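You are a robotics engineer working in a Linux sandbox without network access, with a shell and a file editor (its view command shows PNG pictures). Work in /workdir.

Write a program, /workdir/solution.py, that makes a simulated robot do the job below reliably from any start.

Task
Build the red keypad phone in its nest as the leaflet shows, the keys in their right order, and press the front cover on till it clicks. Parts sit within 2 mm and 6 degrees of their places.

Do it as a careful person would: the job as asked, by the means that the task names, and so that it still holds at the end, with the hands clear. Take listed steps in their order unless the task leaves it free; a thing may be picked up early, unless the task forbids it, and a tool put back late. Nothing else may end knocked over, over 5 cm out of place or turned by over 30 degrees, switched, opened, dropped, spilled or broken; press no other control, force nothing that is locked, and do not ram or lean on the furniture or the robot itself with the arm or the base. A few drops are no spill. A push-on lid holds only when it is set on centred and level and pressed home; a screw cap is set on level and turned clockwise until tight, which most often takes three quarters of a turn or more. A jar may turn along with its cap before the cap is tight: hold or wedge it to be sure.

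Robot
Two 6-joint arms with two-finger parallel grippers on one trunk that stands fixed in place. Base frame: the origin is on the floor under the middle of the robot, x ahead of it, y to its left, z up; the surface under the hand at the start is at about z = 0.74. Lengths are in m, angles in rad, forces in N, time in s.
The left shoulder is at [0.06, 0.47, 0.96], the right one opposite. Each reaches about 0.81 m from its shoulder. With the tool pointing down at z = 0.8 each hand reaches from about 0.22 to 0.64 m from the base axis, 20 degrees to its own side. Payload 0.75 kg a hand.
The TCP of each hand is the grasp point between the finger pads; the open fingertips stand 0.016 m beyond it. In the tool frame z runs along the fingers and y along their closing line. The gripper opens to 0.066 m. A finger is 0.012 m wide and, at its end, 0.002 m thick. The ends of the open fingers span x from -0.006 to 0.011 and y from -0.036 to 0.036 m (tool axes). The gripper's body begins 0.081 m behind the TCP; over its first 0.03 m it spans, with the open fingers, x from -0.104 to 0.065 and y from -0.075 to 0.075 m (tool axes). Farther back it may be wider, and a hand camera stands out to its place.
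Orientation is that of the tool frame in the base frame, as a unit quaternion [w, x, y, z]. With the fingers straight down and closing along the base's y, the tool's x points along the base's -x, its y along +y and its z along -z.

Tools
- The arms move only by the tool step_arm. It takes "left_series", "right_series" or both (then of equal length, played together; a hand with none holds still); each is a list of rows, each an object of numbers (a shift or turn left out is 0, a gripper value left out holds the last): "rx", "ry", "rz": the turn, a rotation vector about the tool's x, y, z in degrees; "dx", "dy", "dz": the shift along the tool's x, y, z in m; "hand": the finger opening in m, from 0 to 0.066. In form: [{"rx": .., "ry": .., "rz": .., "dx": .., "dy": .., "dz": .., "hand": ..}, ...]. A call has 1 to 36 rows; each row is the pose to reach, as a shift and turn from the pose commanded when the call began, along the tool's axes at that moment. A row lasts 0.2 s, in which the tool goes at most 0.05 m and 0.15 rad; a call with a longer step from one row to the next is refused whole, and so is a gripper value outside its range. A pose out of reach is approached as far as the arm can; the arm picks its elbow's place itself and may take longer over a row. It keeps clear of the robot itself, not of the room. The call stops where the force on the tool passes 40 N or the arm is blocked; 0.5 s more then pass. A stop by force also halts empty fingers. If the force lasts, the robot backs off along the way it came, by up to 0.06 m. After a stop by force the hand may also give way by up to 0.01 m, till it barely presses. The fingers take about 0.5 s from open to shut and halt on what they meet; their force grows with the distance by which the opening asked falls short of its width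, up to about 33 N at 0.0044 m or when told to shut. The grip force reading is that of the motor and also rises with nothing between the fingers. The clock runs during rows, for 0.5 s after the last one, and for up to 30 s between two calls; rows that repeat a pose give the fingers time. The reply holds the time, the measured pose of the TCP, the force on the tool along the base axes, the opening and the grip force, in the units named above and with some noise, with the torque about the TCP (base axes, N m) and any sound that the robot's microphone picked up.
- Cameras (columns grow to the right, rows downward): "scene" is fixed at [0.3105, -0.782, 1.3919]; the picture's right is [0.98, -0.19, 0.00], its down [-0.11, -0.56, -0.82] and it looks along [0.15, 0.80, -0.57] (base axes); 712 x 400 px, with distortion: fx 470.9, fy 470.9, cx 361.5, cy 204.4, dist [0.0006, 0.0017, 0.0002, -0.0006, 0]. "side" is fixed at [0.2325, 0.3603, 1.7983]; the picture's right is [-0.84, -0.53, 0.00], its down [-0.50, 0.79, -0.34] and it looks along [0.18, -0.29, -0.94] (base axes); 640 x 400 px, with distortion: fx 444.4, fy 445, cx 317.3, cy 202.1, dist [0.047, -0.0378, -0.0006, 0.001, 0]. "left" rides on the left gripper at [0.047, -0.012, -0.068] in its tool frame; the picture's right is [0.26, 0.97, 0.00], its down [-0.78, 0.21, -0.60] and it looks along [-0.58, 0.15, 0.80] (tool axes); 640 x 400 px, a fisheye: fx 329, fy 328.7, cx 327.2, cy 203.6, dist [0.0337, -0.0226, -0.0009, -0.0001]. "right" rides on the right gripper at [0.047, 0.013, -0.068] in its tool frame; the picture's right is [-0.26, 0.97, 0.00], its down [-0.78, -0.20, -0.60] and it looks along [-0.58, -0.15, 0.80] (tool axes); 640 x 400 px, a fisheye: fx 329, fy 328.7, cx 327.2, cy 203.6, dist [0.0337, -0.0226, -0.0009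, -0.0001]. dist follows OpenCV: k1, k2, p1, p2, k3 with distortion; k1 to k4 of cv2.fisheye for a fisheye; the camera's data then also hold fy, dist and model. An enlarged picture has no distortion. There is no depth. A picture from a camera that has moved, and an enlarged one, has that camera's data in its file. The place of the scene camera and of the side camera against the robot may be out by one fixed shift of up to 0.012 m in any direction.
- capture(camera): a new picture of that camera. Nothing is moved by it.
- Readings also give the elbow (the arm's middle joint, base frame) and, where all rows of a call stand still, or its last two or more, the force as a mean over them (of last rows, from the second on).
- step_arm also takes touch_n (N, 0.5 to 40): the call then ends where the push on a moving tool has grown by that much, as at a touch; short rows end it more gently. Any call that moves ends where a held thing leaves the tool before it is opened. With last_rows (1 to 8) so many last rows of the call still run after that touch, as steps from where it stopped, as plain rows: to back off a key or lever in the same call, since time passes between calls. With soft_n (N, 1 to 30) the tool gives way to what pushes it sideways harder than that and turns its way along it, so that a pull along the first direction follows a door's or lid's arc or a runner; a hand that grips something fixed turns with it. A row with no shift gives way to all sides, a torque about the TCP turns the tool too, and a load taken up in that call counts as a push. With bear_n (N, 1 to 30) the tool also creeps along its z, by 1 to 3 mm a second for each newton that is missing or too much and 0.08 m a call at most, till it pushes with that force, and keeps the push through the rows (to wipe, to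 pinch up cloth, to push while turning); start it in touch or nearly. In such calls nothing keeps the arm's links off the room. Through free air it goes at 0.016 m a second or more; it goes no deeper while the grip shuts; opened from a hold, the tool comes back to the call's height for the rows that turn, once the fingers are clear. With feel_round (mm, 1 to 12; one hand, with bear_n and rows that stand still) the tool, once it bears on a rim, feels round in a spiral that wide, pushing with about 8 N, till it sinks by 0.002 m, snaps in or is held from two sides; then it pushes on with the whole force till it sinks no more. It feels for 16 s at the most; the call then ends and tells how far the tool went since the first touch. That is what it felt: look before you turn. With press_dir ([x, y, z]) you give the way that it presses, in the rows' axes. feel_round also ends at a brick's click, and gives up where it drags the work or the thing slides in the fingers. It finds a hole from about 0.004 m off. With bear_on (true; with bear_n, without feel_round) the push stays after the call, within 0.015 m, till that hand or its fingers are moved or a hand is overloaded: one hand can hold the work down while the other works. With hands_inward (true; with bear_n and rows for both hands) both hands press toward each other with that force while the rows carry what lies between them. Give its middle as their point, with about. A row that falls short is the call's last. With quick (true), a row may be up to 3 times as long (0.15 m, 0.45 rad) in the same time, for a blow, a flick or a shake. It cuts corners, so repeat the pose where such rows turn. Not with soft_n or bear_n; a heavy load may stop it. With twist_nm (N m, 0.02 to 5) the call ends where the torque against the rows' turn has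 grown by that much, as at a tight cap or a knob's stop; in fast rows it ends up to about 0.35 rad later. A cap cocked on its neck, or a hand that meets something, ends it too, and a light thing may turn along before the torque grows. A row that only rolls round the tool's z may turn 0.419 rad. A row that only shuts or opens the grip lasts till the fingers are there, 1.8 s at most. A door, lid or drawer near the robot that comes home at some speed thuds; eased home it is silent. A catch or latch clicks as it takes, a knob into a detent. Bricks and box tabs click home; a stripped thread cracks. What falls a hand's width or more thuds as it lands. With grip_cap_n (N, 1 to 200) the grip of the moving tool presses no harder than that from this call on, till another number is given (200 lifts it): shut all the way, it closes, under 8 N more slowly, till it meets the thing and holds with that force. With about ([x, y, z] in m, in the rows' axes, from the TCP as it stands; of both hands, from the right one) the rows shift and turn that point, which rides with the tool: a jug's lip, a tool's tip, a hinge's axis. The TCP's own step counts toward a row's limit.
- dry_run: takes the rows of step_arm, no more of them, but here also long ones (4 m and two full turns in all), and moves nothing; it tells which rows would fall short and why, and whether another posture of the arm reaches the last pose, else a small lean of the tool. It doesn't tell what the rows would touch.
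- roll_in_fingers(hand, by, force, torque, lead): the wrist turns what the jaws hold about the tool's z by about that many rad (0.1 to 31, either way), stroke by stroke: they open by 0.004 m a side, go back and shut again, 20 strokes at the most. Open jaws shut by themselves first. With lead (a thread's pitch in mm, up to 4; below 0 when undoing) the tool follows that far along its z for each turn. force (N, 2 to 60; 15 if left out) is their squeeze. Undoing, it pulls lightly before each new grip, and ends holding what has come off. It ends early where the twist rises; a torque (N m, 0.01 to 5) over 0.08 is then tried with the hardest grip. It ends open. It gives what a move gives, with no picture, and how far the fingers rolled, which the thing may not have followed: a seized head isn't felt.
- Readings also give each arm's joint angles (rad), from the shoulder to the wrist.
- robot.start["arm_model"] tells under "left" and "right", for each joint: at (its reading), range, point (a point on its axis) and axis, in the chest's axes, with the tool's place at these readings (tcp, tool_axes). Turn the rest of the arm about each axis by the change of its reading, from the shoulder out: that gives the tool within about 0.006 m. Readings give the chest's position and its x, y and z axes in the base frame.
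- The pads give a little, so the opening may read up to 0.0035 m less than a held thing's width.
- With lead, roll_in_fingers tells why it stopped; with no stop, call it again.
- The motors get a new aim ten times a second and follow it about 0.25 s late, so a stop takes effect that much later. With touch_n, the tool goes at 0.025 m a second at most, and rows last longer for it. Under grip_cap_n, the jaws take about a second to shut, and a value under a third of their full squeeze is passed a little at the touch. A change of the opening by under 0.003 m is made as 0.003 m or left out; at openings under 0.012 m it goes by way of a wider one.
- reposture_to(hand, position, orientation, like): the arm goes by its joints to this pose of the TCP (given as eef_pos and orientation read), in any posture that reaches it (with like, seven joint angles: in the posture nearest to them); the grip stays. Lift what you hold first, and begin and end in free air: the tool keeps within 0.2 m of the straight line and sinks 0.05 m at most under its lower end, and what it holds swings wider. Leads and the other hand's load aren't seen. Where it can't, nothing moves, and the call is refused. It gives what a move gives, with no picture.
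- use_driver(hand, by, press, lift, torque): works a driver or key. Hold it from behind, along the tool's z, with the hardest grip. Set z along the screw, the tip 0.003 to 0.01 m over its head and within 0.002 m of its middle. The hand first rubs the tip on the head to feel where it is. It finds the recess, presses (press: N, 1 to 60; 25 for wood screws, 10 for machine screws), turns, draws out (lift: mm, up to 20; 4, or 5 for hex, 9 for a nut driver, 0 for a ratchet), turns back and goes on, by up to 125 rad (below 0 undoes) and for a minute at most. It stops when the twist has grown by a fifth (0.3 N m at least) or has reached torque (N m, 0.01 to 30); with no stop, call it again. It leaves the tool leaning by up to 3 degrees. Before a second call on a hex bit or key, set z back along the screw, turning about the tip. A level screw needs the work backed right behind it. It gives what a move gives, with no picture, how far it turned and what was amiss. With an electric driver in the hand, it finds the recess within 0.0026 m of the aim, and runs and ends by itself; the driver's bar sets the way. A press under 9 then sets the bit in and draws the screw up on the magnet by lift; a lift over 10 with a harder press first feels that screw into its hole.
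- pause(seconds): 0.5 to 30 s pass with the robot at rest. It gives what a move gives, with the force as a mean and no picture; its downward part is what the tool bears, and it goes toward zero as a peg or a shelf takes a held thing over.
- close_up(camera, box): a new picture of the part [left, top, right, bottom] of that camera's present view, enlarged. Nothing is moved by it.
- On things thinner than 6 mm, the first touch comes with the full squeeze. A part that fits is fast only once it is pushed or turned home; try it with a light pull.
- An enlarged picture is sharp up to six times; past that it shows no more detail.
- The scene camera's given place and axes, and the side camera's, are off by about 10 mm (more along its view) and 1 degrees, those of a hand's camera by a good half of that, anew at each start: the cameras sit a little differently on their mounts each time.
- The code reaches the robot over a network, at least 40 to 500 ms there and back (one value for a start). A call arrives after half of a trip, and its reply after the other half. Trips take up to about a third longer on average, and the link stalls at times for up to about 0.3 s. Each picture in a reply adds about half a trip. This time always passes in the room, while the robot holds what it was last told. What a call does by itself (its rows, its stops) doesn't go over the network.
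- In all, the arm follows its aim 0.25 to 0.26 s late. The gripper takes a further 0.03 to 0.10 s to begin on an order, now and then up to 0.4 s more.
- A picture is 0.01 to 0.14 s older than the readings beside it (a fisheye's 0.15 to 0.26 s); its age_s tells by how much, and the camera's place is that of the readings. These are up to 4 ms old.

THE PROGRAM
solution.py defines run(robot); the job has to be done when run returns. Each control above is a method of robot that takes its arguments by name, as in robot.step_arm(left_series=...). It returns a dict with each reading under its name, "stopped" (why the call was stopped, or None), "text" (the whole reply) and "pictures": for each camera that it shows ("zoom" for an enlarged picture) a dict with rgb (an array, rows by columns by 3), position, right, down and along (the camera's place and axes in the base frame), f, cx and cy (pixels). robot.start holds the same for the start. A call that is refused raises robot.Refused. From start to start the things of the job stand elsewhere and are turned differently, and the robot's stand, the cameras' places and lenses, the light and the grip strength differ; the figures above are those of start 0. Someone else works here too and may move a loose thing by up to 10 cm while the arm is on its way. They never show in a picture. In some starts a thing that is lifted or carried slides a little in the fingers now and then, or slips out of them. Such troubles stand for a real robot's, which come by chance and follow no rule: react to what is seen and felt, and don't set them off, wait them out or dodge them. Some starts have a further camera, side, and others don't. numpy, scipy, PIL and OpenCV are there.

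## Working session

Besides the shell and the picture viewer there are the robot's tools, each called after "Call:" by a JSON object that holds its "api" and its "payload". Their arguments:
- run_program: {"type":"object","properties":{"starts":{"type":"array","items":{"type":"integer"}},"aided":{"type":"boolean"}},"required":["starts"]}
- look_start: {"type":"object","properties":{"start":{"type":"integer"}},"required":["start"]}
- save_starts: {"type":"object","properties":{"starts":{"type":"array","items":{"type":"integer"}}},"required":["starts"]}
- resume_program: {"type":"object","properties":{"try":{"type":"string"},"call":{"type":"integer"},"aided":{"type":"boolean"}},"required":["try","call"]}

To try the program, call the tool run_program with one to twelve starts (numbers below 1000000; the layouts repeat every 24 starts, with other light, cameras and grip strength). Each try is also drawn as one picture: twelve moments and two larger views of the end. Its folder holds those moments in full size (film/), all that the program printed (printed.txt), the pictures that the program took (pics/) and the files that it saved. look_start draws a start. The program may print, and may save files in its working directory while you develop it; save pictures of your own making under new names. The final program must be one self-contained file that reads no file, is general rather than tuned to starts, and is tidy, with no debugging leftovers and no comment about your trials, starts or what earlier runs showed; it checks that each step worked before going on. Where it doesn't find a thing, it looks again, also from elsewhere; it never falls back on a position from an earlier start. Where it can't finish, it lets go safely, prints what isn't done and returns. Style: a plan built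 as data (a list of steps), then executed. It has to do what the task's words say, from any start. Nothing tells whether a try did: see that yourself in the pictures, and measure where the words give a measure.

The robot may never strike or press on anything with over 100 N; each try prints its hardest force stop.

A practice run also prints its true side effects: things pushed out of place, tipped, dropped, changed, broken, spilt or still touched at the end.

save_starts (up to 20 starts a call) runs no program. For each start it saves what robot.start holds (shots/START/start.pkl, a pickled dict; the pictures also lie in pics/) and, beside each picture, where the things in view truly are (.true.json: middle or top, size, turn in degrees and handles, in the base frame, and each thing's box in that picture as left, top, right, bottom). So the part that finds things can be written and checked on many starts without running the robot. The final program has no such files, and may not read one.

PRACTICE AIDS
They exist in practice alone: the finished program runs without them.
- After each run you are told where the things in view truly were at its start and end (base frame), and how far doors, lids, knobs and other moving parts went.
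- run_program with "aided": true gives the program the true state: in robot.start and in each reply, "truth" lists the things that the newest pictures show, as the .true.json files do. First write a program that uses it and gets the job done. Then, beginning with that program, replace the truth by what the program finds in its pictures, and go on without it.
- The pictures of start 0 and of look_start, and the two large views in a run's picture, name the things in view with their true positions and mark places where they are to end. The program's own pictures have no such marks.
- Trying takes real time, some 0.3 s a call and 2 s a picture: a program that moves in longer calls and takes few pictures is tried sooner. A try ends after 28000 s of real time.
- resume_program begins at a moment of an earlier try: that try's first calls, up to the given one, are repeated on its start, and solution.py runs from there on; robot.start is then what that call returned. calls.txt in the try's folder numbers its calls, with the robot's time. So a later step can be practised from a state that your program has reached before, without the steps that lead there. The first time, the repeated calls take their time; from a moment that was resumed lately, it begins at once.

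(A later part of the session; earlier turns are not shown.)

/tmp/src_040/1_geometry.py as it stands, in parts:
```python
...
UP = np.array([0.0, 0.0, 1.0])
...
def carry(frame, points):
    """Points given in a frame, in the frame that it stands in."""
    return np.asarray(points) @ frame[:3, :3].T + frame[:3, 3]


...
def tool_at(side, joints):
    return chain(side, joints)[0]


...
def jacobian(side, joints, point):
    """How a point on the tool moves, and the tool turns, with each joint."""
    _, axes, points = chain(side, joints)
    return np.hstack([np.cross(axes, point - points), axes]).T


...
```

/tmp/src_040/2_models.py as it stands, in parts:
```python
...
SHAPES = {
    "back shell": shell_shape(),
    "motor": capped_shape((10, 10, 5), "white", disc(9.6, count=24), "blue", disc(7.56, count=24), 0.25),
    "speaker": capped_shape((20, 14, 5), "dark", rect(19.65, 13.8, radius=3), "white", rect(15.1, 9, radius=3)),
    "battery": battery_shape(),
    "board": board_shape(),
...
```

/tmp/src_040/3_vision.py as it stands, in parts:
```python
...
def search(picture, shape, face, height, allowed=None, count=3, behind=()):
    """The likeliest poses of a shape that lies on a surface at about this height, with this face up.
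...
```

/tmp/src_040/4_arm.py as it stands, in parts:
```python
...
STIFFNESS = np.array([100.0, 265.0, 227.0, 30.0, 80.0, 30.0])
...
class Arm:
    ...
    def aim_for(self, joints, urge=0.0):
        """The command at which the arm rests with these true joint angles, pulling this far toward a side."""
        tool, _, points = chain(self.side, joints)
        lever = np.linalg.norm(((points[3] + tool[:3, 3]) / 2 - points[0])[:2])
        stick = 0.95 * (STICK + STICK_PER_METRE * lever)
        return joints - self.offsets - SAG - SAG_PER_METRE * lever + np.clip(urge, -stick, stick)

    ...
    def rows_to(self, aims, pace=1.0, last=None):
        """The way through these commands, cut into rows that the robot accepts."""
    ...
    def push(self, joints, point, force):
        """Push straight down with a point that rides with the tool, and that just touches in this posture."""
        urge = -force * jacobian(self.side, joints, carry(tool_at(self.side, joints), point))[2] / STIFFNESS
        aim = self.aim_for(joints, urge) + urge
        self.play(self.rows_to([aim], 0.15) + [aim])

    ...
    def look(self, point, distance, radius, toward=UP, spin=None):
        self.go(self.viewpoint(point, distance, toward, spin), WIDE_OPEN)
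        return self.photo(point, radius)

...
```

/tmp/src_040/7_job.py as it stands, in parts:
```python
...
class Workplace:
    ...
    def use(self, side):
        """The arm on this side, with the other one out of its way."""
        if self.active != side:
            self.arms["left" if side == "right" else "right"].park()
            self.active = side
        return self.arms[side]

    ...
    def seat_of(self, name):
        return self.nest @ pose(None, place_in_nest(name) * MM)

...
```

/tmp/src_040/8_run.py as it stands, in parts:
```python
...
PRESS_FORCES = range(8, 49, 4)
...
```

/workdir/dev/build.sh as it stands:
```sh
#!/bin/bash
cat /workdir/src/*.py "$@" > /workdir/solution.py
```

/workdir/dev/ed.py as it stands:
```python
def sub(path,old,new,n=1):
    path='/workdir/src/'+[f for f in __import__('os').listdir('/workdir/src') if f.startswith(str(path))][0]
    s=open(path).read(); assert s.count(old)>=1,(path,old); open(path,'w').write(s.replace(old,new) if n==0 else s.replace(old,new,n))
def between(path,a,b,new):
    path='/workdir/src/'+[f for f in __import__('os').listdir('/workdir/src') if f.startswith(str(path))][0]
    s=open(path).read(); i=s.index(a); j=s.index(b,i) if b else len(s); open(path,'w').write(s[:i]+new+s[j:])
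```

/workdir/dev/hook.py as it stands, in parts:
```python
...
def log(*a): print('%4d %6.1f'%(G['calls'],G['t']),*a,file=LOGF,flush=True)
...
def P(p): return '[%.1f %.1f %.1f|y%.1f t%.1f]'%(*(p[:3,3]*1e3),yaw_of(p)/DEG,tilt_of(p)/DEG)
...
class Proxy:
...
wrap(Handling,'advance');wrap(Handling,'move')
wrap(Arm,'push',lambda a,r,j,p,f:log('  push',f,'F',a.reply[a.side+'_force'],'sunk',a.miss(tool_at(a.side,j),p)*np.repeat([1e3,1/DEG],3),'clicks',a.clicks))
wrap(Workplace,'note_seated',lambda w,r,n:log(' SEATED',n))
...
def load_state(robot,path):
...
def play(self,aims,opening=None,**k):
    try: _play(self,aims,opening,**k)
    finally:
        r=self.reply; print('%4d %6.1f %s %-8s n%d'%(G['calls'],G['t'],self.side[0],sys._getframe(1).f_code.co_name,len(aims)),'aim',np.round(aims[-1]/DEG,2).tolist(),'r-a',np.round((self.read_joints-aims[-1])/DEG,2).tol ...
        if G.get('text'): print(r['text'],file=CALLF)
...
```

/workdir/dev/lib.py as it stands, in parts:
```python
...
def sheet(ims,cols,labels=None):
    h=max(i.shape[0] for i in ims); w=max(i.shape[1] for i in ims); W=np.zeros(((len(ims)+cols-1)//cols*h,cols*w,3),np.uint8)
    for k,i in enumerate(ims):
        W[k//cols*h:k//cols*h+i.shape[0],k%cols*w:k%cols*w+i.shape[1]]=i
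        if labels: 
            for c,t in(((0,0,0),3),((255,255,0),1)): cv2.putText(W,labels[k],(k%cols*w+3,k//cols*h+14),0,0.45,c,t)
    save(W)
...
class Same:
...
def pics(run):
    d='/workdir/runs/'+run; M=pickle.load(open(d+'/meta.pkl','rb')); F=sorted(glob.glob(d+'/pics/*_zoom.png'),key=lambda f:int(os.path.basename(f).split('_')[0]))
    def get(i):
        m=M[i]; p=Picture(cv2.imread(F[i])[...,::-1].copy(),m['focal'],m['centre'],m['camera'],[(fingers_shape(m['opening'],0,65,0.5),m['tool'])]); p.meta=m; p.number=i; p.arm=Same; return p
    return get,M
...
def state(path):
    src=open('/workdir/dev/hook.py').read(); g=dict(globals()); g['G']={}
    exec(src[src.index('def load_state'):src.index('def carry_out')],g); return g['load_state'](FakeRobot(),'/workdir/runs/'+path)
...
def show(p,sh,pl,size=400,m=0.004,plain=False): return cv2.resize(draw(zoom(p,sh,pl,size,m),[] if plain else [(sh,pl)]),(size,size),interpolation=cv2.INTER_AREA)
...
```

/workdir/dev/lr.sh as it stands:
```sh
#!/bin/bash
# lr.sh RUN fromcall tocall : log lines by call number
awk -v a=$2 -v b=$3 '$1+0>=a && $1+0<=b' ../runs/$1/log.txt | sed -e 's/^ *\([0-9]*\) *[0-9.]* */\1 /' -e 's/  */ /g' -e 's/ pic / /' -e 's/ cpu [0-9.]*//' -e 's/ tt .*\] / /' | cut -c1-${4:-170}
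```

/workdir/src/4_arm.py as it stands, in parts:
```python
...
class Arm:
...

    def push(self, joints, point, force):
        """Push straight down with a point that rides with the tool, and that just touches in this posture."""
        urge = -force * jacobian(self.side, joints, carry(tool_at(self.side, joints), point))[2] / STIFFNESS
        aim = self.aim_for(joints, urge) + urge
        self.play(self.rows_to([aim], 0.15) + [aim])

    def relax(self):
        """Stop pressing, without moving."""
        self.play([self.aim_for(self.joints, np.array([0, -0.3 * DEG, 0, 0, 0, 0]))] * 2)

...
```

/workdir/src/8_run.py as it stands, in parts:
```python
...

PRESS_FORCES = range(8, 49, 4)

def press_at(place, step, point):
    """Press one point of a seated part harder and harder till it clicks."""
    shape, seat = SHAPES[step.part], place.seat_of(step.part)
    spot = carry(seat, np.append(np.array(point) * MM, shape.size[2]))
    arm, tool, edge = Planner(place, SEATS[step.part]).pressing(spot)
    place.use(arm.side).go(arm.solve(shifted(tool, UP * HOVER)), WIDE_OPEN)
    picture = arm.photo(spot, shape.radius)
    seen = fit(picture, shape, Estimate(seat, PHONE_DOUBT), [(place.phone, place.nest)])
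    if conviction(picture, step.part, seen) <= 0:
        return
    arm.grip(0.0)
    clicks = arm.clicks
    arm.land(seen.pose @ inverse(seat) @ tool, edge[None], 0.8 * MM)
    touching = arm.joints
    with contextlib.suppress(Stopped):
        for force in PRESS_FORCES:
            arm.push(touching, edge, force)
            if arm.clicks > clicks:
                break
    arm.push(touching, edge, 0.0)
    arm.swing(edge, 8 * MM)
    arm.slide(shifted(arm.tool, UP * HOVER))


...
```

```bash
cd /workdir/dev; export OMP_NUM_THREADS=1 OPENBLAS_NUM_THREADS=1; cat > e1.py <<'E'
from ed import *
between('4_', '    def push(self', '    def relax', '''    def push(self, joints, point, force):
        """Bear against a force with a point that rides with the tool, and that just touches in this posture."""
        urge = -force @ jacobian(self.side, joints, carry(tool_at(self.side, joints), point))[:3] / STIFFNESS
        aim = self.aim_for(joints, urge) + urge
        self.play(self.rows_to([aim], 0.15) + [aim])
        return np.array(self.reply[self.side + "_force"])

''')
sub('8_', '''    touching = arm.joints
    with contextlib.suppress(Stopped):
        for force in PRESS_FORCES:
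            arm.push(touching, edge, force)
            if arm.clicks > clicks:
                break
    arm.push(touching, edge, 0.0)
''', '''    touching, asked = arm.joints, np.zeros(3)
    with contextlib.suppress(Stopped):
        felt = UP * 4.0
        for force in PRESS_FORCES:
            asked += (UP * force - felt) * (0.4, 0.4, 0.9)
            felt = arm.push(touching, edge, asked)
            if arm.clicks > clicks:
                break
        for share in (0.6, 0.3):
            arm.push(touching, edge, share * asked)
    arm.push(touching, edge, np.zeros(3))
''')
sub('8_', 'PRESS_FORCES = range(8, 49, 4)', 'PRESS_FORCES = (10, 13, 16, 19, 22, 25, 28, 30, 32, 34, 35, 36, 36, 36)')
E
python e1.py; python - <<'E'
s=open('hook.py').read()
s=s.replace("log('  push',f,'F'","log('  push',np.round(f,1),'F'")
open('hook.py','w').write(s)
E
echo "run=resume('040_start45/state_14.pkl')" > x9.py; ./build.sh hook.py x9.py
```

```text
(no output)
```

Call:
{"api": "resume_program", "payload": {"try": "040_start45", "call": 906, "aided": true}}

```text
start 45: the program ran to its end; ended at 1526 s after 42 calls; force stops 1, the hardest at 40 N; side effects: none; picture: runs/041_start45/film.png
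truly, at the start (base frame, m): red back shell middle [0.344, 0.062, 0.746], turned 108.0 degrees; white battery middle [0.464, 0.146, 0.743], turned -104.0 degrees; ringer speaker middle [0.49, 0.232, 0.753], turned -90.0 degrees; vibration motor middle [0.49, 0.282, 0.753], turned -90.0 degrees; keypad board middle [0.542, 0.388, 0.741], turned -96.0 degrees; small display middle [0.632, -0.08, 0.753], turned -117.0 degrees; earpiece middle [0.49, 0.332, 0.753], turned -90.0 degrees; key frame middle [0.526, -0.11, 0.749], turned -92.0 degrees; call key row middle [0.534, -0.235, 0.743], turned -65.0 degrees; key row one to three middle [0.427, -0.133, 0.743], turned -112.0 degrees; key row four to six middle [0.626, -0.234, 0.743], turned -105.0 degrees; key row seven to nine middle [0.64, -0.173, 0.754], turned -89.0 degrees; star key row middle [0.568, -0.175, 0.754], turned -99.0 degrees; red front cover middle [0.733, -0.259, 0.744], turned 17.0 degrees
truly, at the end (base frame, m): red back shell middle [0.537, 0.028, 0.756], turned -90.0 degrees; white battery middle [0.518, 0.028, 0.754], turned -90.0 degrees; ringer speaker middle [0.57, 0.038, 0.754], turned -90.0 degrees; vibration motor middle [0.57, 0.013, 0.754], turned -89.0 degrees; keypad board middle [0.536, 0.028, 0.759], turned -90.0 degrees; small display middle [0.562, 0.032, 0.761], turned -86.0 degrees; earpiece middle [0.588, 0.028, 0.76], turned -90.0 degrees; key frame middle [0.508, 0.028, 0.76], turned -90.0 degrees; call key row middle [0.534, 0.028, 0.762], turned -90.0 degrees; key row one to three middle [0.523, 0.028, 0.762], turned -90.0 degrees; key row four to six middle [0.512, 0.028, 0.762], turned -90.0 degrees; key row seven to nine middle [0.501, 0.028, 0.762], turned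 -90.0 degrees; star key row middle [0.489, 0.027, 0.762], turned -90.0 degrees; red front cover middle [0.535, 0.028, 0.761], turned -89.0 degrees; leaflet middle [0.809, 0.15, 0.873], turned -93.0 degrees; stubby screwdriver middle [0.33, -0.808, 0.756], turned -86.0 degrees
```

```bash
cd /workdir/dev; ./lr.sh 041_start45 906 1000 130 | grep -v TROUBLE | head -50; awk '$1>=913 && $1<=930' ../runs/041_start45/calls.log | cut -c1-170
```

```text
906 ===== 14 front cover (resume at call 906)
910 grip 0.0 -> 0.0 F 24.4
911 settle n 0 miss [-0.6 0.1 -0.4 -0.3 0. 0. ]
912 land short 0.4 miss [-1.4 0.7 -0.4 -0.4 -0.3 0. ] q [56. 58.4]
913 push [0. 0. 5.4] F [3.0, -3.2, 8.5] sunk [ 0.3 -0.5 0.5 -0.3 0.1 0.2] clicks 0
914 push [-1.2 1.3 9.4] F [8.7, -6.5, 13.3] sunk [ 0.6 -0.6 0.5 -0. 0. 0.3] clicks 0
915 push [-4.7 3.9 11.9] F [-1.2, -0.3, 13.3] sunk [ 0.4 -0.6 0.5 -0.1 0.2 0.1] clicks 0
916 push [-4.2 4. 17. ] F [9.1, -6.4, 18.9] sunk [ 0.2 -0.6 0.8 -0.2 0.2 0. ] clicks 0
917 push [-7.8 6.6 19.8] F [-1.1, -0.7, 20.2] sunk [ 0.2 -0.6 0.8 -0.2 0.2 0. ] clicks 0
918 push [-7.4 6.8 24.1] F [9.9, -7.8, 25.0] sunk [-0.1 -0.3 1.1 -0.2 0.5 -0. ] clicks 0
919 push [-11.4 10. 26.8] F [-4.8, 0.7, 24.6] sunk [-0.2 -0.3 1.1 -0.3 0.7 0.1] clicks 0
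920 push [-9.4 9.7 31.7] F [1.3, -0.3, 28.8] sunk [-0.2 -0.2 1.2 -0.2 0.7 0.1] clicks 0
921 push [-10. 9.8 34.6] F [6.4, -5.1, 31.3] sunk [-0.1 -0.2 1.4 -0.5 0.9 0.1] clicks 0
922 push [-12.5 11.8 37. ] F [-5.7, 3.4, 31.6] sunk [-0.1 -0.2 1.3 -0.5 0.9 0.3] clicks 0
923 push [-10.2 10.5 40. ] F [4.9, -3.3, 34.7] sunk [-0.2 -0.3 1.5 -0.7 1. 0.4] clicks 0
924 push [-12.2 11.8 41.2] F [-0.5, -0.2, 34.3] sunk [-0.1 -0.3 1.5 -0.7 1. 0.4] clicks 0
925 !! step_arm stopped in row 2 (left hand): the force on the tool passed its limit at 40 N (the readings are from after the stop
926 push [0. 0. 0.] F [-4.6, 2.5, 0.4] sunk [ 0.6 0.8 -1. -0. 0.4 0.1] clicks 0
933 grip 0.0 -> 0.0 F 25.6
934 settle n 0 miss [-0.7 0.6 -1.2 -0. 0.1 0.2]
936 land short 1.1 miss [-0.4 0.8 -1.1 -0.3 -0.3 0.3] q [55.4 59.5]
937 push [0. 0. 5.4] F [4.8, -4.6, 8.5] sunk [-0.2 -0.4 0.7 -0.2 0.2 0.1] clicks 0
938 push [-1.9 1.8 9.4] F [3.2, -2.0, 13.8] sunk [-0. -0.7 0.9 -0.4 0.2 -0. ] clicks 0
939 push [-3.2 2.6 11.4] F [7.6, -6.9, 15.1] sunk [-0.1 -0.7 1. -0.3 0.2 0.1] clicks 0
940 push [-6.2 5.4 14.9] F [-4.2, 0.7, 16.2] sunk [-0.1 -0.6 1. -0.2 0.3 0.2] clicks 0
941 push [-4.6 5.1 20.2] F [4.0, -3.2, 20.9] sunk [ 0.1 -0.7 1.2 -0.3 0.4 0.3] clicks 0
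942 push [-6.2 6.4 23.8] F [8.8, -6.6, 24.8] sunk [ 0.3 -0.3 1.4 -0.4 0.4 0.3] clicks 0
943 !! step_arm None {'heard': 'snap'}
943 push [-9.7 9. 26.7] F [3.0, -2.1, 23.3] sunk [ 0.3 -0.3 1.4 -0.3 0.5 0.3] clicks 1
944 push [-5.8 5.4 16. ] F [-5.0, 3.7, 17.4] sunk [ 0.3 -0.3 1.2 -0.2 0.4 0.3] clicks 1
945 push [-2.9 2.7 8. ] F [-4.5, 3.0, 8.0] sunk [ 0.6 -0.5 0.9 -0.2 0.3 0.3] clicks 1
946 !! step_arm None {'heard': 'pop'}
946 push [0. 0. 0.] F [-4.3, 3.6, 1.2] sunk [ 0.6 -0.4 -0.2 -0.2 -0. -0. ] clicks 1
948 END
 913 1479.5 l push     n3 aim [-38.17, 55.64, 58.9, -18.94, 39.31, -147.49] r-a [-0.04, 0.24, -0.72, -0.16, -0.34, -0.08] tip [545.2, 25.0, 767.9] F [3.0, -3.2, 8.5]
 914 1481.0 l push     n4 aim [-38.28, 56.64, 59.15, -18.78, 39.34, -147.48] r-a [0.13, -0.9, -0.58, -0.88, -0.68, 0.48] tip [544.8, 25.1, 767.9] F [8.7, -6.5, 13.3]
 915 1482.0 l push     n2 aim [-37.95, 56.81, 59.03, -18.7, 38.59, -147.48] r-a [-0.24, -1.11, -0.38, -0.71, -0.12, 0.14] tip [545.1, 25.1, 767.9] F [-1.2, -0.3, 13.3]
 916 1483.5 l push     n4 aim [-38.26, 57.55, 59.54, -18.45, 39.28, -147.48] r-a [0.05, -1.78, -0.97, -0.76, -0.8, -0.02] tip [545.3, 25.2, 767.6] F [9.1, -6.4, 18.9]
 917 1484.7 l push     n3 aim [-37.86, 57.76, 59.45, -18.32, 38.47, -147.47] r-a [-0.36, -1.99, -0.88, -0.89, -0.0, -0.03] tip [545.3, 25.2, 767.6] F [-1.1, -0.7, 20.2]
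 918 1486.2 l push     n4 aim [-38.22, 58.37, 59.87, -18.14, 39.11, -147.47] r-a [-0.1, -2.62, -1.18, -0.7, -1.01, -0.29] tip [545.6, 24.9, 767.3] F [9.9, -7.8, 25.0]
 919 1487.2 l push     n2 aim [-37.94, 58.54, 59.72, -18.1, 38.16, -147.47] r-a [-0.41, -2.84, -0.9, -0.66, -0.24, -0.19] tip [545.6, 24.8, 767.3] F [-4.8, 0.7, 24.6]
 920 1488.9 l push     n5 aim [-38.62, 59.3, 60.31, -17.97, 39.21, -147.47] r-a [0.31, -3.57, -1.51, -1.0, -1.28, 0.0] tip [545.7, 24.8, 767.2] F [1.3, -0.3, 28.8]
 921 1490.2 l push     n3 aim [-38.52, 59.69, 60.54, -17.73, 39.32, -147.47] r-a [0.09, -3.95, -1.78, -0.62, -1.39, -0.43] tip [545.6, 24.8, 767.0] F [6.4, -5.1, 31.3]
 922 1491.2 l push     n2 aim [-38.4, 59.89, 60.51, -17.66, 38.85, -147.47] r-a [-0.02, -4.16, -1.76, -0.76, -0.89, -0.22] tip [545.5, 24.8, 767.1] F [-5.7, 3.4, 31.6]
 923 1492.7 l push     n4 aim [-38.64, 60.44, 61.0, -17.47, 39.59, -147.47] r-a [0.16, -4.66, -2.36, -0.58, -1.55, -0.33] tip [545.6, 24.8, 766.9] F [4.9, -3.3, 34.7]
 924 1493.7 l push     n2 aim [-38.51, 60.5, 60.93, -17.41, 39.34, -147.47] r-a [0.02, -4.74, -2.25, -0.64, -1.31, -0.34] tip [545.5, 24.8, 766.9] F [-0.5, -0.2, 34.3]
 925 1495.2 l push     n2 aim [-38.58, 60.72, 61.08, -17.35, 39.46, -147.47] r-a [0.18, -5.24, -2.12, -0.97, -1.55, -0.09] tip [545.8, 25.3, 768.6] F [-6.2, 5.2, 0.1]
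 926 1496.5 l push     n3 aim [-38.17, 54.11, 57.89, -19.45, 38.72, -147.49] r-a [-0.19, 1.44, 0.82, 0.31, -0.47, -0.11] tip [544.9, 23.8, 769.4] F [-4.6, 2.5, 0.4]
 927 1498.0 l follow   n3 aim [-38.36, 51.83, 58.39, -19.15, 38.16, -147.59] r-a [0.0, 3.71, 0.14, 0.07, 0.41, -0.01] tip [544.8, 23.8, 770.1] F [7.5, -5.7, -5.6]
 928 1499.8 l follow   n6 aim [-38.36, 49.57, 57.41, -17.9, 41.84, -149.13] r-a [-0.01, 3.84, 0.24, 0.18, 0.04, -0.23] tip [545.2, 24.2, 794.1] F [5.9, -4.2, -3.7]
 929 1501.3 l go       n1 aim [-38.29, 49.5, 59.68, -18.78, 39.97, -148.23] r-a [-0.1, 3.7, -0.33, 0.39, 0.5, -0.36] tip [542.0, 25.7, 788.0] F [12.8, -9.4, -5.0]
```

```bash
cd /workdir/dev; cat > c1.py <<'E'
import glob,re
for f in sorted(glob.glob('../runs/0[234]*/log.txt')):
    L=open(f).read().split('\n'); ins=None; P=[]; ph=None;done=False
    for l in L:
        if 'phone pic' in l: ph=l.split('phone pic')[1]
        if 'inspect front cover' in l and not P: ins=l
        if ' push ' in l and 'TROUBLE' not in l and not done:
            P.append(l); done='clicks 1' in l
    if P and ins and 'off' in ins:
        g=lambda l:(re.search(r'F \[(.*?)\]',l).group(1),re.sub(r'\s+',' ',re.search(r'sunk \[(.*?)\]',l).group(1)))
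        pre=P[-2] if len(P)>1 else P[-1]
        print(f.split('/')[2][:3]+f.split('start')[1][:3].rstrip('/l').rjust(4),re.search(r'off \((.*?)\)',ins).group(1).ljust(32),'ph',re.search(r'\((.*?)\|',ph).group(1).ljust(17),'n%d'%len(P),'before',g(pre)[0].split(',')[2],'at',g(P[-1])[0].split(',')[2],'sunk',g(pre)[1].split()[2],g(P[-1])[1].split()[2],'pop' if any("'pop'" in l for l in L) else '')
E
python c1.py 2>&1 | tail -50; grep -l "'pop'" ../runs/*/log.txt; grep -h -o "'heard': '[a-z ,]*'" ../runs/*/log.txt | sort | uniq -c
```

```text
026  12 -0.72 0.04 0.74|0.8 -2.1 0.4     ph 0.31 0.76 0.90    n6 before  29.3 at  0.8 sunk 1.5 0.2 
026   2 -1.22 0.48 -0.79|-0.1 -1.6 -0.1  ph 0.02 -0.38 0.92   n5 before  25.8 at  0.8 sunk 2.6 -0.8 
026  21 0.05 0.32 0.45|0.6 0.9 -0.3      ph 1.00 0.33 0.23    n5 before  24.9 at  2.0 sunk 2.5 -2.1 
026  23 -0.80 0.21 -0.19|-0.5 -4.4 -0.0  ph 0.03 -0.75 0.33   n5 before  24.3 at  0.2 sunk 1.9 -0.1 
026   3 -0.87 0.20 1.85|-0.3 -2.4 0.1    ph -0.11 -0.77 0.04  n5 before  25.4 at  1.5 sunk 1.2 -0.5 
026   4 -0.26 -0.72 0.29|-0.3 -0.2 0.9   ph -0.80 -0.66 -0.11 n5 before  24.0 at  0.3 sunk 2.3 0.3 
028  10 0.45 0.84 -1.30|0.0 0.2 -0.5     ph -0.65 -0.68 0.29  n2 before  10.6 at  15.3 sunk 0.6 1.2 
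028   5 -0.05 1.06 -0.20|-0.0 0.8 0.3    ph -1.07 -0.53 -0.09 n3 before  13.4 at  13.6 sunk 1.1 1.7 
028   6 -0.46 0.14 -0.39|-0.4 -0.5 -0.2  ph 0.37 -0.11 -0.08  n1 before  9.9 at  9.9 sunk 1.6 1.6 
033  12 -0.10 0.96 -0.36|-0.5 0.1 0.1    ph -0.44 -0.13 -0.14 n4 before  18.7 at  20.0 sunk 0.5 1. 
033  13 -0.67 1.10 -0.13|0.1 -0.2 -0.4   ph 0.45 -0.71 0.29   n3 before  14.6 at  17.4 sunk 1. 1.9 
033  14 -0.07 0.60 -1.19|0.1 0.9 -0.6    ph -1.40 -0.23 0.53  n3 before  16.1 at  16.3 sunk 1.3 2.1 
033  15 0.23 0.99 -0.28|-0.7 0.3 -0.8    ph -1.18 -0.66 -0.57 n3 before  15.1 at  17.3 sunk 1.4 2. 
033  16 -0.00 0.61 -0.83|-0.5 -0.2 -0.3  ph -1.05 0.17 0.50   n3 before  15.0 at  17.2 sunk 1.4 2.2 
033  18 0.94 -0.10 0.97|-0.2 -0.4 -0.8   ph -1.45 -0.37 1.29  n5 before  20.1 at  21.4 sunk 2.4 2.9 pop
033  21 0.05 0.28 -0.40|-0.0 -0.5 0.1    ph 0.45 -0.08 0.60   n2 before  12.1 at  15.0 sunk 0.9 1.7 
033  22 -0.33 0.30 -0.54|0.2 -0.5 0.0    ph 0.71 -0.16 0.95   n1 before  9.8 at  9.8 sunk 1.8 1.8 
033  23 -0.31 0.42 -0.57|0.2 0.4 0.1     ph -0.38 0.20 0.34   n1 before  8.9 at  8.9 sunk 1.4 1.4 
034  10 0.07 0.02 -0.78|0.0 1.1 -0.5     ph -1.02 0.06 0.92   n2 before  11.1 at  14.2 sunk 0.6 1.8 
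034  13 -0.08 0.48 -0.57|-0.4 0.5 0.4    ph 0.57 -0.61 1.50   n2 before  11.8 at  12.7 sunk 0.8 1.3 
034  19 -0.20 0.52 -1.34|0.2 0.3 -0.3    ph -0.66 -0.09 0.39  n2 before  10.2 at  11.1 sunk 1.1 2.1 
034   3 0.16 0.34 -0.32|-0.6 0.7 0.3     ph -0.20 -0.27 0.58  n1 before  7.9 at  7.9 sunk 1.1 1.1 
034   5 -0.31 -0.05 -0.37|0.1 -0.2 -0.6  ph -0.09 0.04 0.22   n3 before  14.3 at  16.7 sunk 1.1 1.6 
034   7 -0.46 0.29 -0.59|-0.5 -0.1 -0.3  ph 0.61 -0.36 0.99   n3 before  13.9 at  16.4 sunk 1.1 1.8 
034   8 0.09 0.69 -1.07|0.1 0.2 0.1      ph -0.61 -0.15 -0.00 n3 before  15.7 at  17.5 sunk 1.1 1.8 
037  24 -0.07 0.70 -0.09|-0.1 0.4 -0.2   ph -0.25 -0.36 0.15  n3 before  15.6 at  16.1 sunk 1. 1.5 
037  25 -0.38 0.38 -1.08|-0.1 0.0 -0.2   ph -0.57 -0.33 0.51  n4 before  16.6 at  19.5 sunk 1.1 1.8 
037  26 -0.16 0.40 -0.45|-0.0 -0.7 -0.4  ph 0.60 -0.34 1.26   n3 before  14.1 at  15.2 sunk 1.2 1.8 
037  27 -0.28 0.42 -0.80|-0.2 -0.5 -0.1  ph 0.23 -0.52 0.73   n2 before  12.0 at  13.5 sunk 0.7 1.1 
037  28 0.14 0.64 -0.74|-0.3 0.7 0.3     ph -0.90 -0.85 -0.17 n4 before  17.0 at  17.5 sunk 1.6 2.3 
037  29 -0.27 0.48 -0.38|-0.3 0.5 0.2    ph -0.57 -0.37 0.39  n4 before  15.9 at  19.2 sunk 0.7 1.8 
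037  30 0.20 0.58 -0.73|-0.3 -0.7 -0.0   ph -0.10 -0.49 0.50  n2 before  10.9 at  11.3 sunk 1.2 2. 
037  31 0.13 0.70 -0.25|-0.3 -0.6 -0.1   ph -0.09 -0.64 1.53  n3 before  15.1 at  16.6 sunk 1.1 1.7 
037  32 0.05 -0.07 -0.89|-0.0 1.0 -0.7   ph -0.36 -0.07 0.75  n4 before  20.6 at  20.6 sunk 0.9 1.5 
037  34 -0.41 0.80 -0.04|-0.2 -0.9 -0.1  ph 0.70 -0.92 0.03   n1 before  8.7 at  8.7 sunk 1.4 1.4 
037  35 -0.29 0.12 -0.57|0.1 -0.1 -0.1   ph 0.55 0.15 0.20    n4 before  17.7 at  18.6 sunk 1.6 2.1 
040 185 0.62 -0.33 0.46|0.5 -0.7 -0.5    ph -1.35 -0.03 1.41  n2 before  12.5 at  14.3 sunk 1.3 2.1 
040  37 -0.02 0.43 -0.28|-0.4 0.5 -0.4   ph -0.57 -0.57 -0.03 n1 before  10.5 at  10.5 sunk 1.6 1.6 
040  38 0.05 -0.48 -0.12|-0.0 0.6 0.6    ph -0.57 0.09 1.27   n3 before  14.2 at  14.5 sunk 1.2 2.1 
040  39 -0.13 -0.41 -0.54|0.7 -0.2 -0.0  ph -0.88 0.10 0.48   n1 before  10.1 at  10.1 sunk 1.6 1.6 
040  42 0.07 0.91 -0.59|-0.4 0.2 0.8     ph 0.11 -0.72 0.20   n4 before  16.8 at  19.7 sunk 1.5 2.2 
040  43 -0.22 0.61 -1.33|0.4 0.0 -0.5    ph -0.26 -0.28 -0.21 n4 before  16.8 at  18.7 sunk 1.2 1.9 
040  44 -0.39 0.56 -0.20|-0.2 -1.0 -0.3  ph 1.22 -0.23 0.01   n2 before  12.2 at  14.3 sunk 0.5 1.3 
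040  45 -0.50 0.69 -0.89|0.1 0.4 0.1     ph -0.18 -0.50 0.23  n34 before  25.5 at  1.3 sunk 1.2 -3. 
040  47 0.03 1.06 -0.40|-0.3 0.1 -0.7    ph -0.43 -0.34 1.02  n3 before  13.8 at  16.9 sunk 0.9 1.5 
../runs/033_start18/log.txt
../runs/041_start45/log.txt
      2 'heard': 'pop'
     46 'heard': 'snap'
      1 'heard': 'thud'
      1 'heard': 'thud, thud'
      2 'heard': 'thud, thud, thud'
```

```bash
cd /workdir/dev; grep -B1 SEATED ../runs/040_start45/log.txt | grep inspect | sed -e 's/.*inspect//' -e 's/True pic.*off//' -e 's/cpu.*//' ; grep -B4 -A12 "'pop'" ../runs/033_start18/log.txt | sed -e 's/  */ /g' | cut -c1-130; cat > x9.py <<'E'
def run(robot):
    robot=Proxy(robot)
    w=load_state(robot,'/workdir/runs/040_start45/state_14.pkl')
    arm=w.use('left'); c=w.seat_of('front cover')[:3,3]
    for t in ((0,0,1),(0,1.2,1),(-1.2,0,1),(-0.8,0.8,0.7)):
        arm.look(c,0.15,0.07,np.array(t,float))
    for t in G['truth']: log(t)
    arm=w.use('right')
    for t in ((0,-1.2,1),(-0.8,-0.8,0.7)):
        arm.look(c,0.15,0.07,np.array(t,float))
E
./build.sh hook.py x9.py
```

```text
 back shell  (-0.12 0.10 -0.04|0.0 -0.1 -0.1) ps 0.76 0.00 
 motor  (-0.44 -0.42 -0.33|0.5 2.1 -0.0) ps 0.68 0.69 
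 speaker  (0.37 0.33 0.11|-0.2 0.1 0.0) ps 0.76 0.77 
 battery  (-0.44 0.09 -0.39|0.3 0.3 0.0) ps 0.59 0.61 
 board  (-0.01 -0.24 0.05|-0.0 0.8 -0.1) ps 0.51 0.43 
 earpiece  (0.32 0.36 0.37|0.6 -0.5 -0.2) ps 0.69 0.77 
 display  (0.31 0.26 -0.42|-0.1 -0.5 0.0) ps 0.64 0.74 
 key frame  (0.06 -0.03 -0.16|-0.2 -0.1 -0.1) ps 0.54 0.73 
 call row  (-0.07 0.20 -0.16|2.9 -0.0 -0.5) ps 0.58 0.73 
 row 123  (0.19 -0.54 0.22|-5.2 -0.5 0.4) ps 0.53 0.63 
 row 456  (-0.11 0.51 0.11|3.1 0.2 0.1) ps 0.55 0.60 
 row 789  (0.13 0.28 0.07|2.0 -0.1 -0.1) ps 0.54 0.47 
 row *0#  (0.32 -0.21 0.03|3.0 -0.5 0.1) ps 0.54 0.32 
 front cover  (-0.50 0.69 -0.89|0.1 0.4 0.1) ps 0.75 0.00 
1182 1968.2 push 16 F [3.4, -2.4, 17.0] sunk [ 1.8 -2.7 2.1 -0.5 -0.1 0.3] clicks 0
1183 1969.5 push 20 F [4.4, -4.2, 20.1] sunk [ 1.9 -2.8 2.4 -0.8 -0.1 0.3] clicks 0
1184 1970.9 !! step_arm None {'heard': 'snap'}
1184 1970.9 push 24 F [3.6, -4.4, 21.4] sunk [ 2. -2.9 2.9 -1.1 0.2 0.6] clicks 1
1185 1974.7 !! step_arm None {'heard': 'pop'}
1185 1974.7 push 0.0 F [-1.6, 1.4, -1.0] sunk [ 0. -1.6 -0.6 -0.1 -0.1 -0.2] clicks 1
1191 1985.3 END cpu 171
```

Call:
{"api": "resume_program", "payload": {"try": "040_start45", "call": 906, "aided": true}}

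```text
start 45: the program ran to its end; ended at 1507 s after 21 calls; force stops 0; side effects: none; picture: runs/042_start45/film.png
truly, at the start (base frame, m): red back shell middle [0.344, 0.062, 0.746], turned 108.0 degrees; white battery middle [0.464, 0.146, 0.743], turned -104.0 degrees; ringer speaker middle [0.49, 0.232, 0.753], turned -90.0 degrees; vibration motor middle [0.49, 0.282, 0.753], turned -90.0 degrees; keypad board middle [0.542, 0.388, 0.741], turned -96.0 degrees; small display middle [0.632, -0.08, 0.753], turned -117.0 degrees; earpiece middle [0.49, 0.332, 0.753], turned -90.0 degrees; key frame middle [0.526, -0.11, 0.749], turned -92.0 degrees; call key row middle [0.534, -0.235, 0.743], turned -65.0 degrees; key row one to three middle [0.427, -0.133, 0.743], turned -112.0 degrees; key row four to six middle [0.626, -0.234, 0.743], turned -105.0 degrees; key row seven to nine middle [0.64, -0.173, 0.754], turned -89.0 degrees; star key row middle [0.568, -0.175, 0.754], turned -99.0 degrees; red front cover middle [0.733, -0.259, 0.744], turned 17.0 degrees
truly, at the end (base frame, m): red back shell middle [0.537, 0.028, 0.756], turned -90.0 degrees; keypad board middle [0.534, 0.028, 0.759], turned -90.0 degrees; small display middle [0.559, 0.029, 0.762], turned -89.0 degrees; key frame middle [0.508, 0.028, 0.76], turned -91.0 degrees; call key row middle [0.533, 0.028, 0.762], turned -90.0 degrees; key row one to three middle [0.522, 0.027, 0.762], turned -90.0 degrees; key row four to six middle [0.511, 0.028, 0.762], turned -90.0 degrees; key row seven to nine middle [0.5, 0.027, 0.762], turned -91.0 degrees; star key row middle [0.489, 0.028, 0.762], turned -91.0 degrees; red front cover middle [0.535, 0.028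, 0.761], turned -90.0 degrees; leaflet middle [0.809, 0.15, 0.873], turned -93.0 degrees
```

```bash
cd /workdir/dev; export OMP_NUM_THREADS=1 OPENBLAS_NUM_THREADS=1; grep -E "display|cover|board" ../runs/042_start45/log.txt | cut -c1-330; grep -E 'inspect.*off' ../runs/040_start45/log.txt | awk '{for(i=1;i<=NF;i++) if($i=="pic") printf "%s ", $(i+1)}'; echo; cat > d1.py <<'E'
from lib import *
run='040_start45'; get,M=pics(run); w=state(run+'/state_14.pkl'); seat=w.seat_of('display'); sh=SHAPES['display']
ks=[int(a) for a in sys.argv[1:]]; ims=[]
for k in ks:
    p=get(k); ims.append(show(p,sh,seat,330,0.004,plain=True))
sheet(ims,4,[str(k) for k in ks])
E
python d1.py 98 99 108 109 116 117 155 156
```

```text
 918 1489.0 {'name': 'keypad board', 'centre': [0.534, 0.028, 0.759], 'size': [0.05, 0.118, 0.003], 'yaw': -90.0, 'tilt': 0, 'foot_top_z': [0.757, 0.76]}
 918 1489.0 {'name': 'small display', 'centre': [0.559, 0.029, 0.762], 'size': [0.042, 0.034, 0.004], 'yaw': -89.0, 'tilt': 0, 'foot_top_z': [0.76, 0.764]}
 918 1489.0 {'name': 'red front cover', 'centre': [0.535, 0.028, 0.761], 'size': [0.056, 0.124, 0.008], 'yaw': -90.0, 'tilt': 0, 'foot_top_z': [0.757, 0.765]}
49 57 65 73 83 91 99 111 119 131 140 148 156 170 
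```

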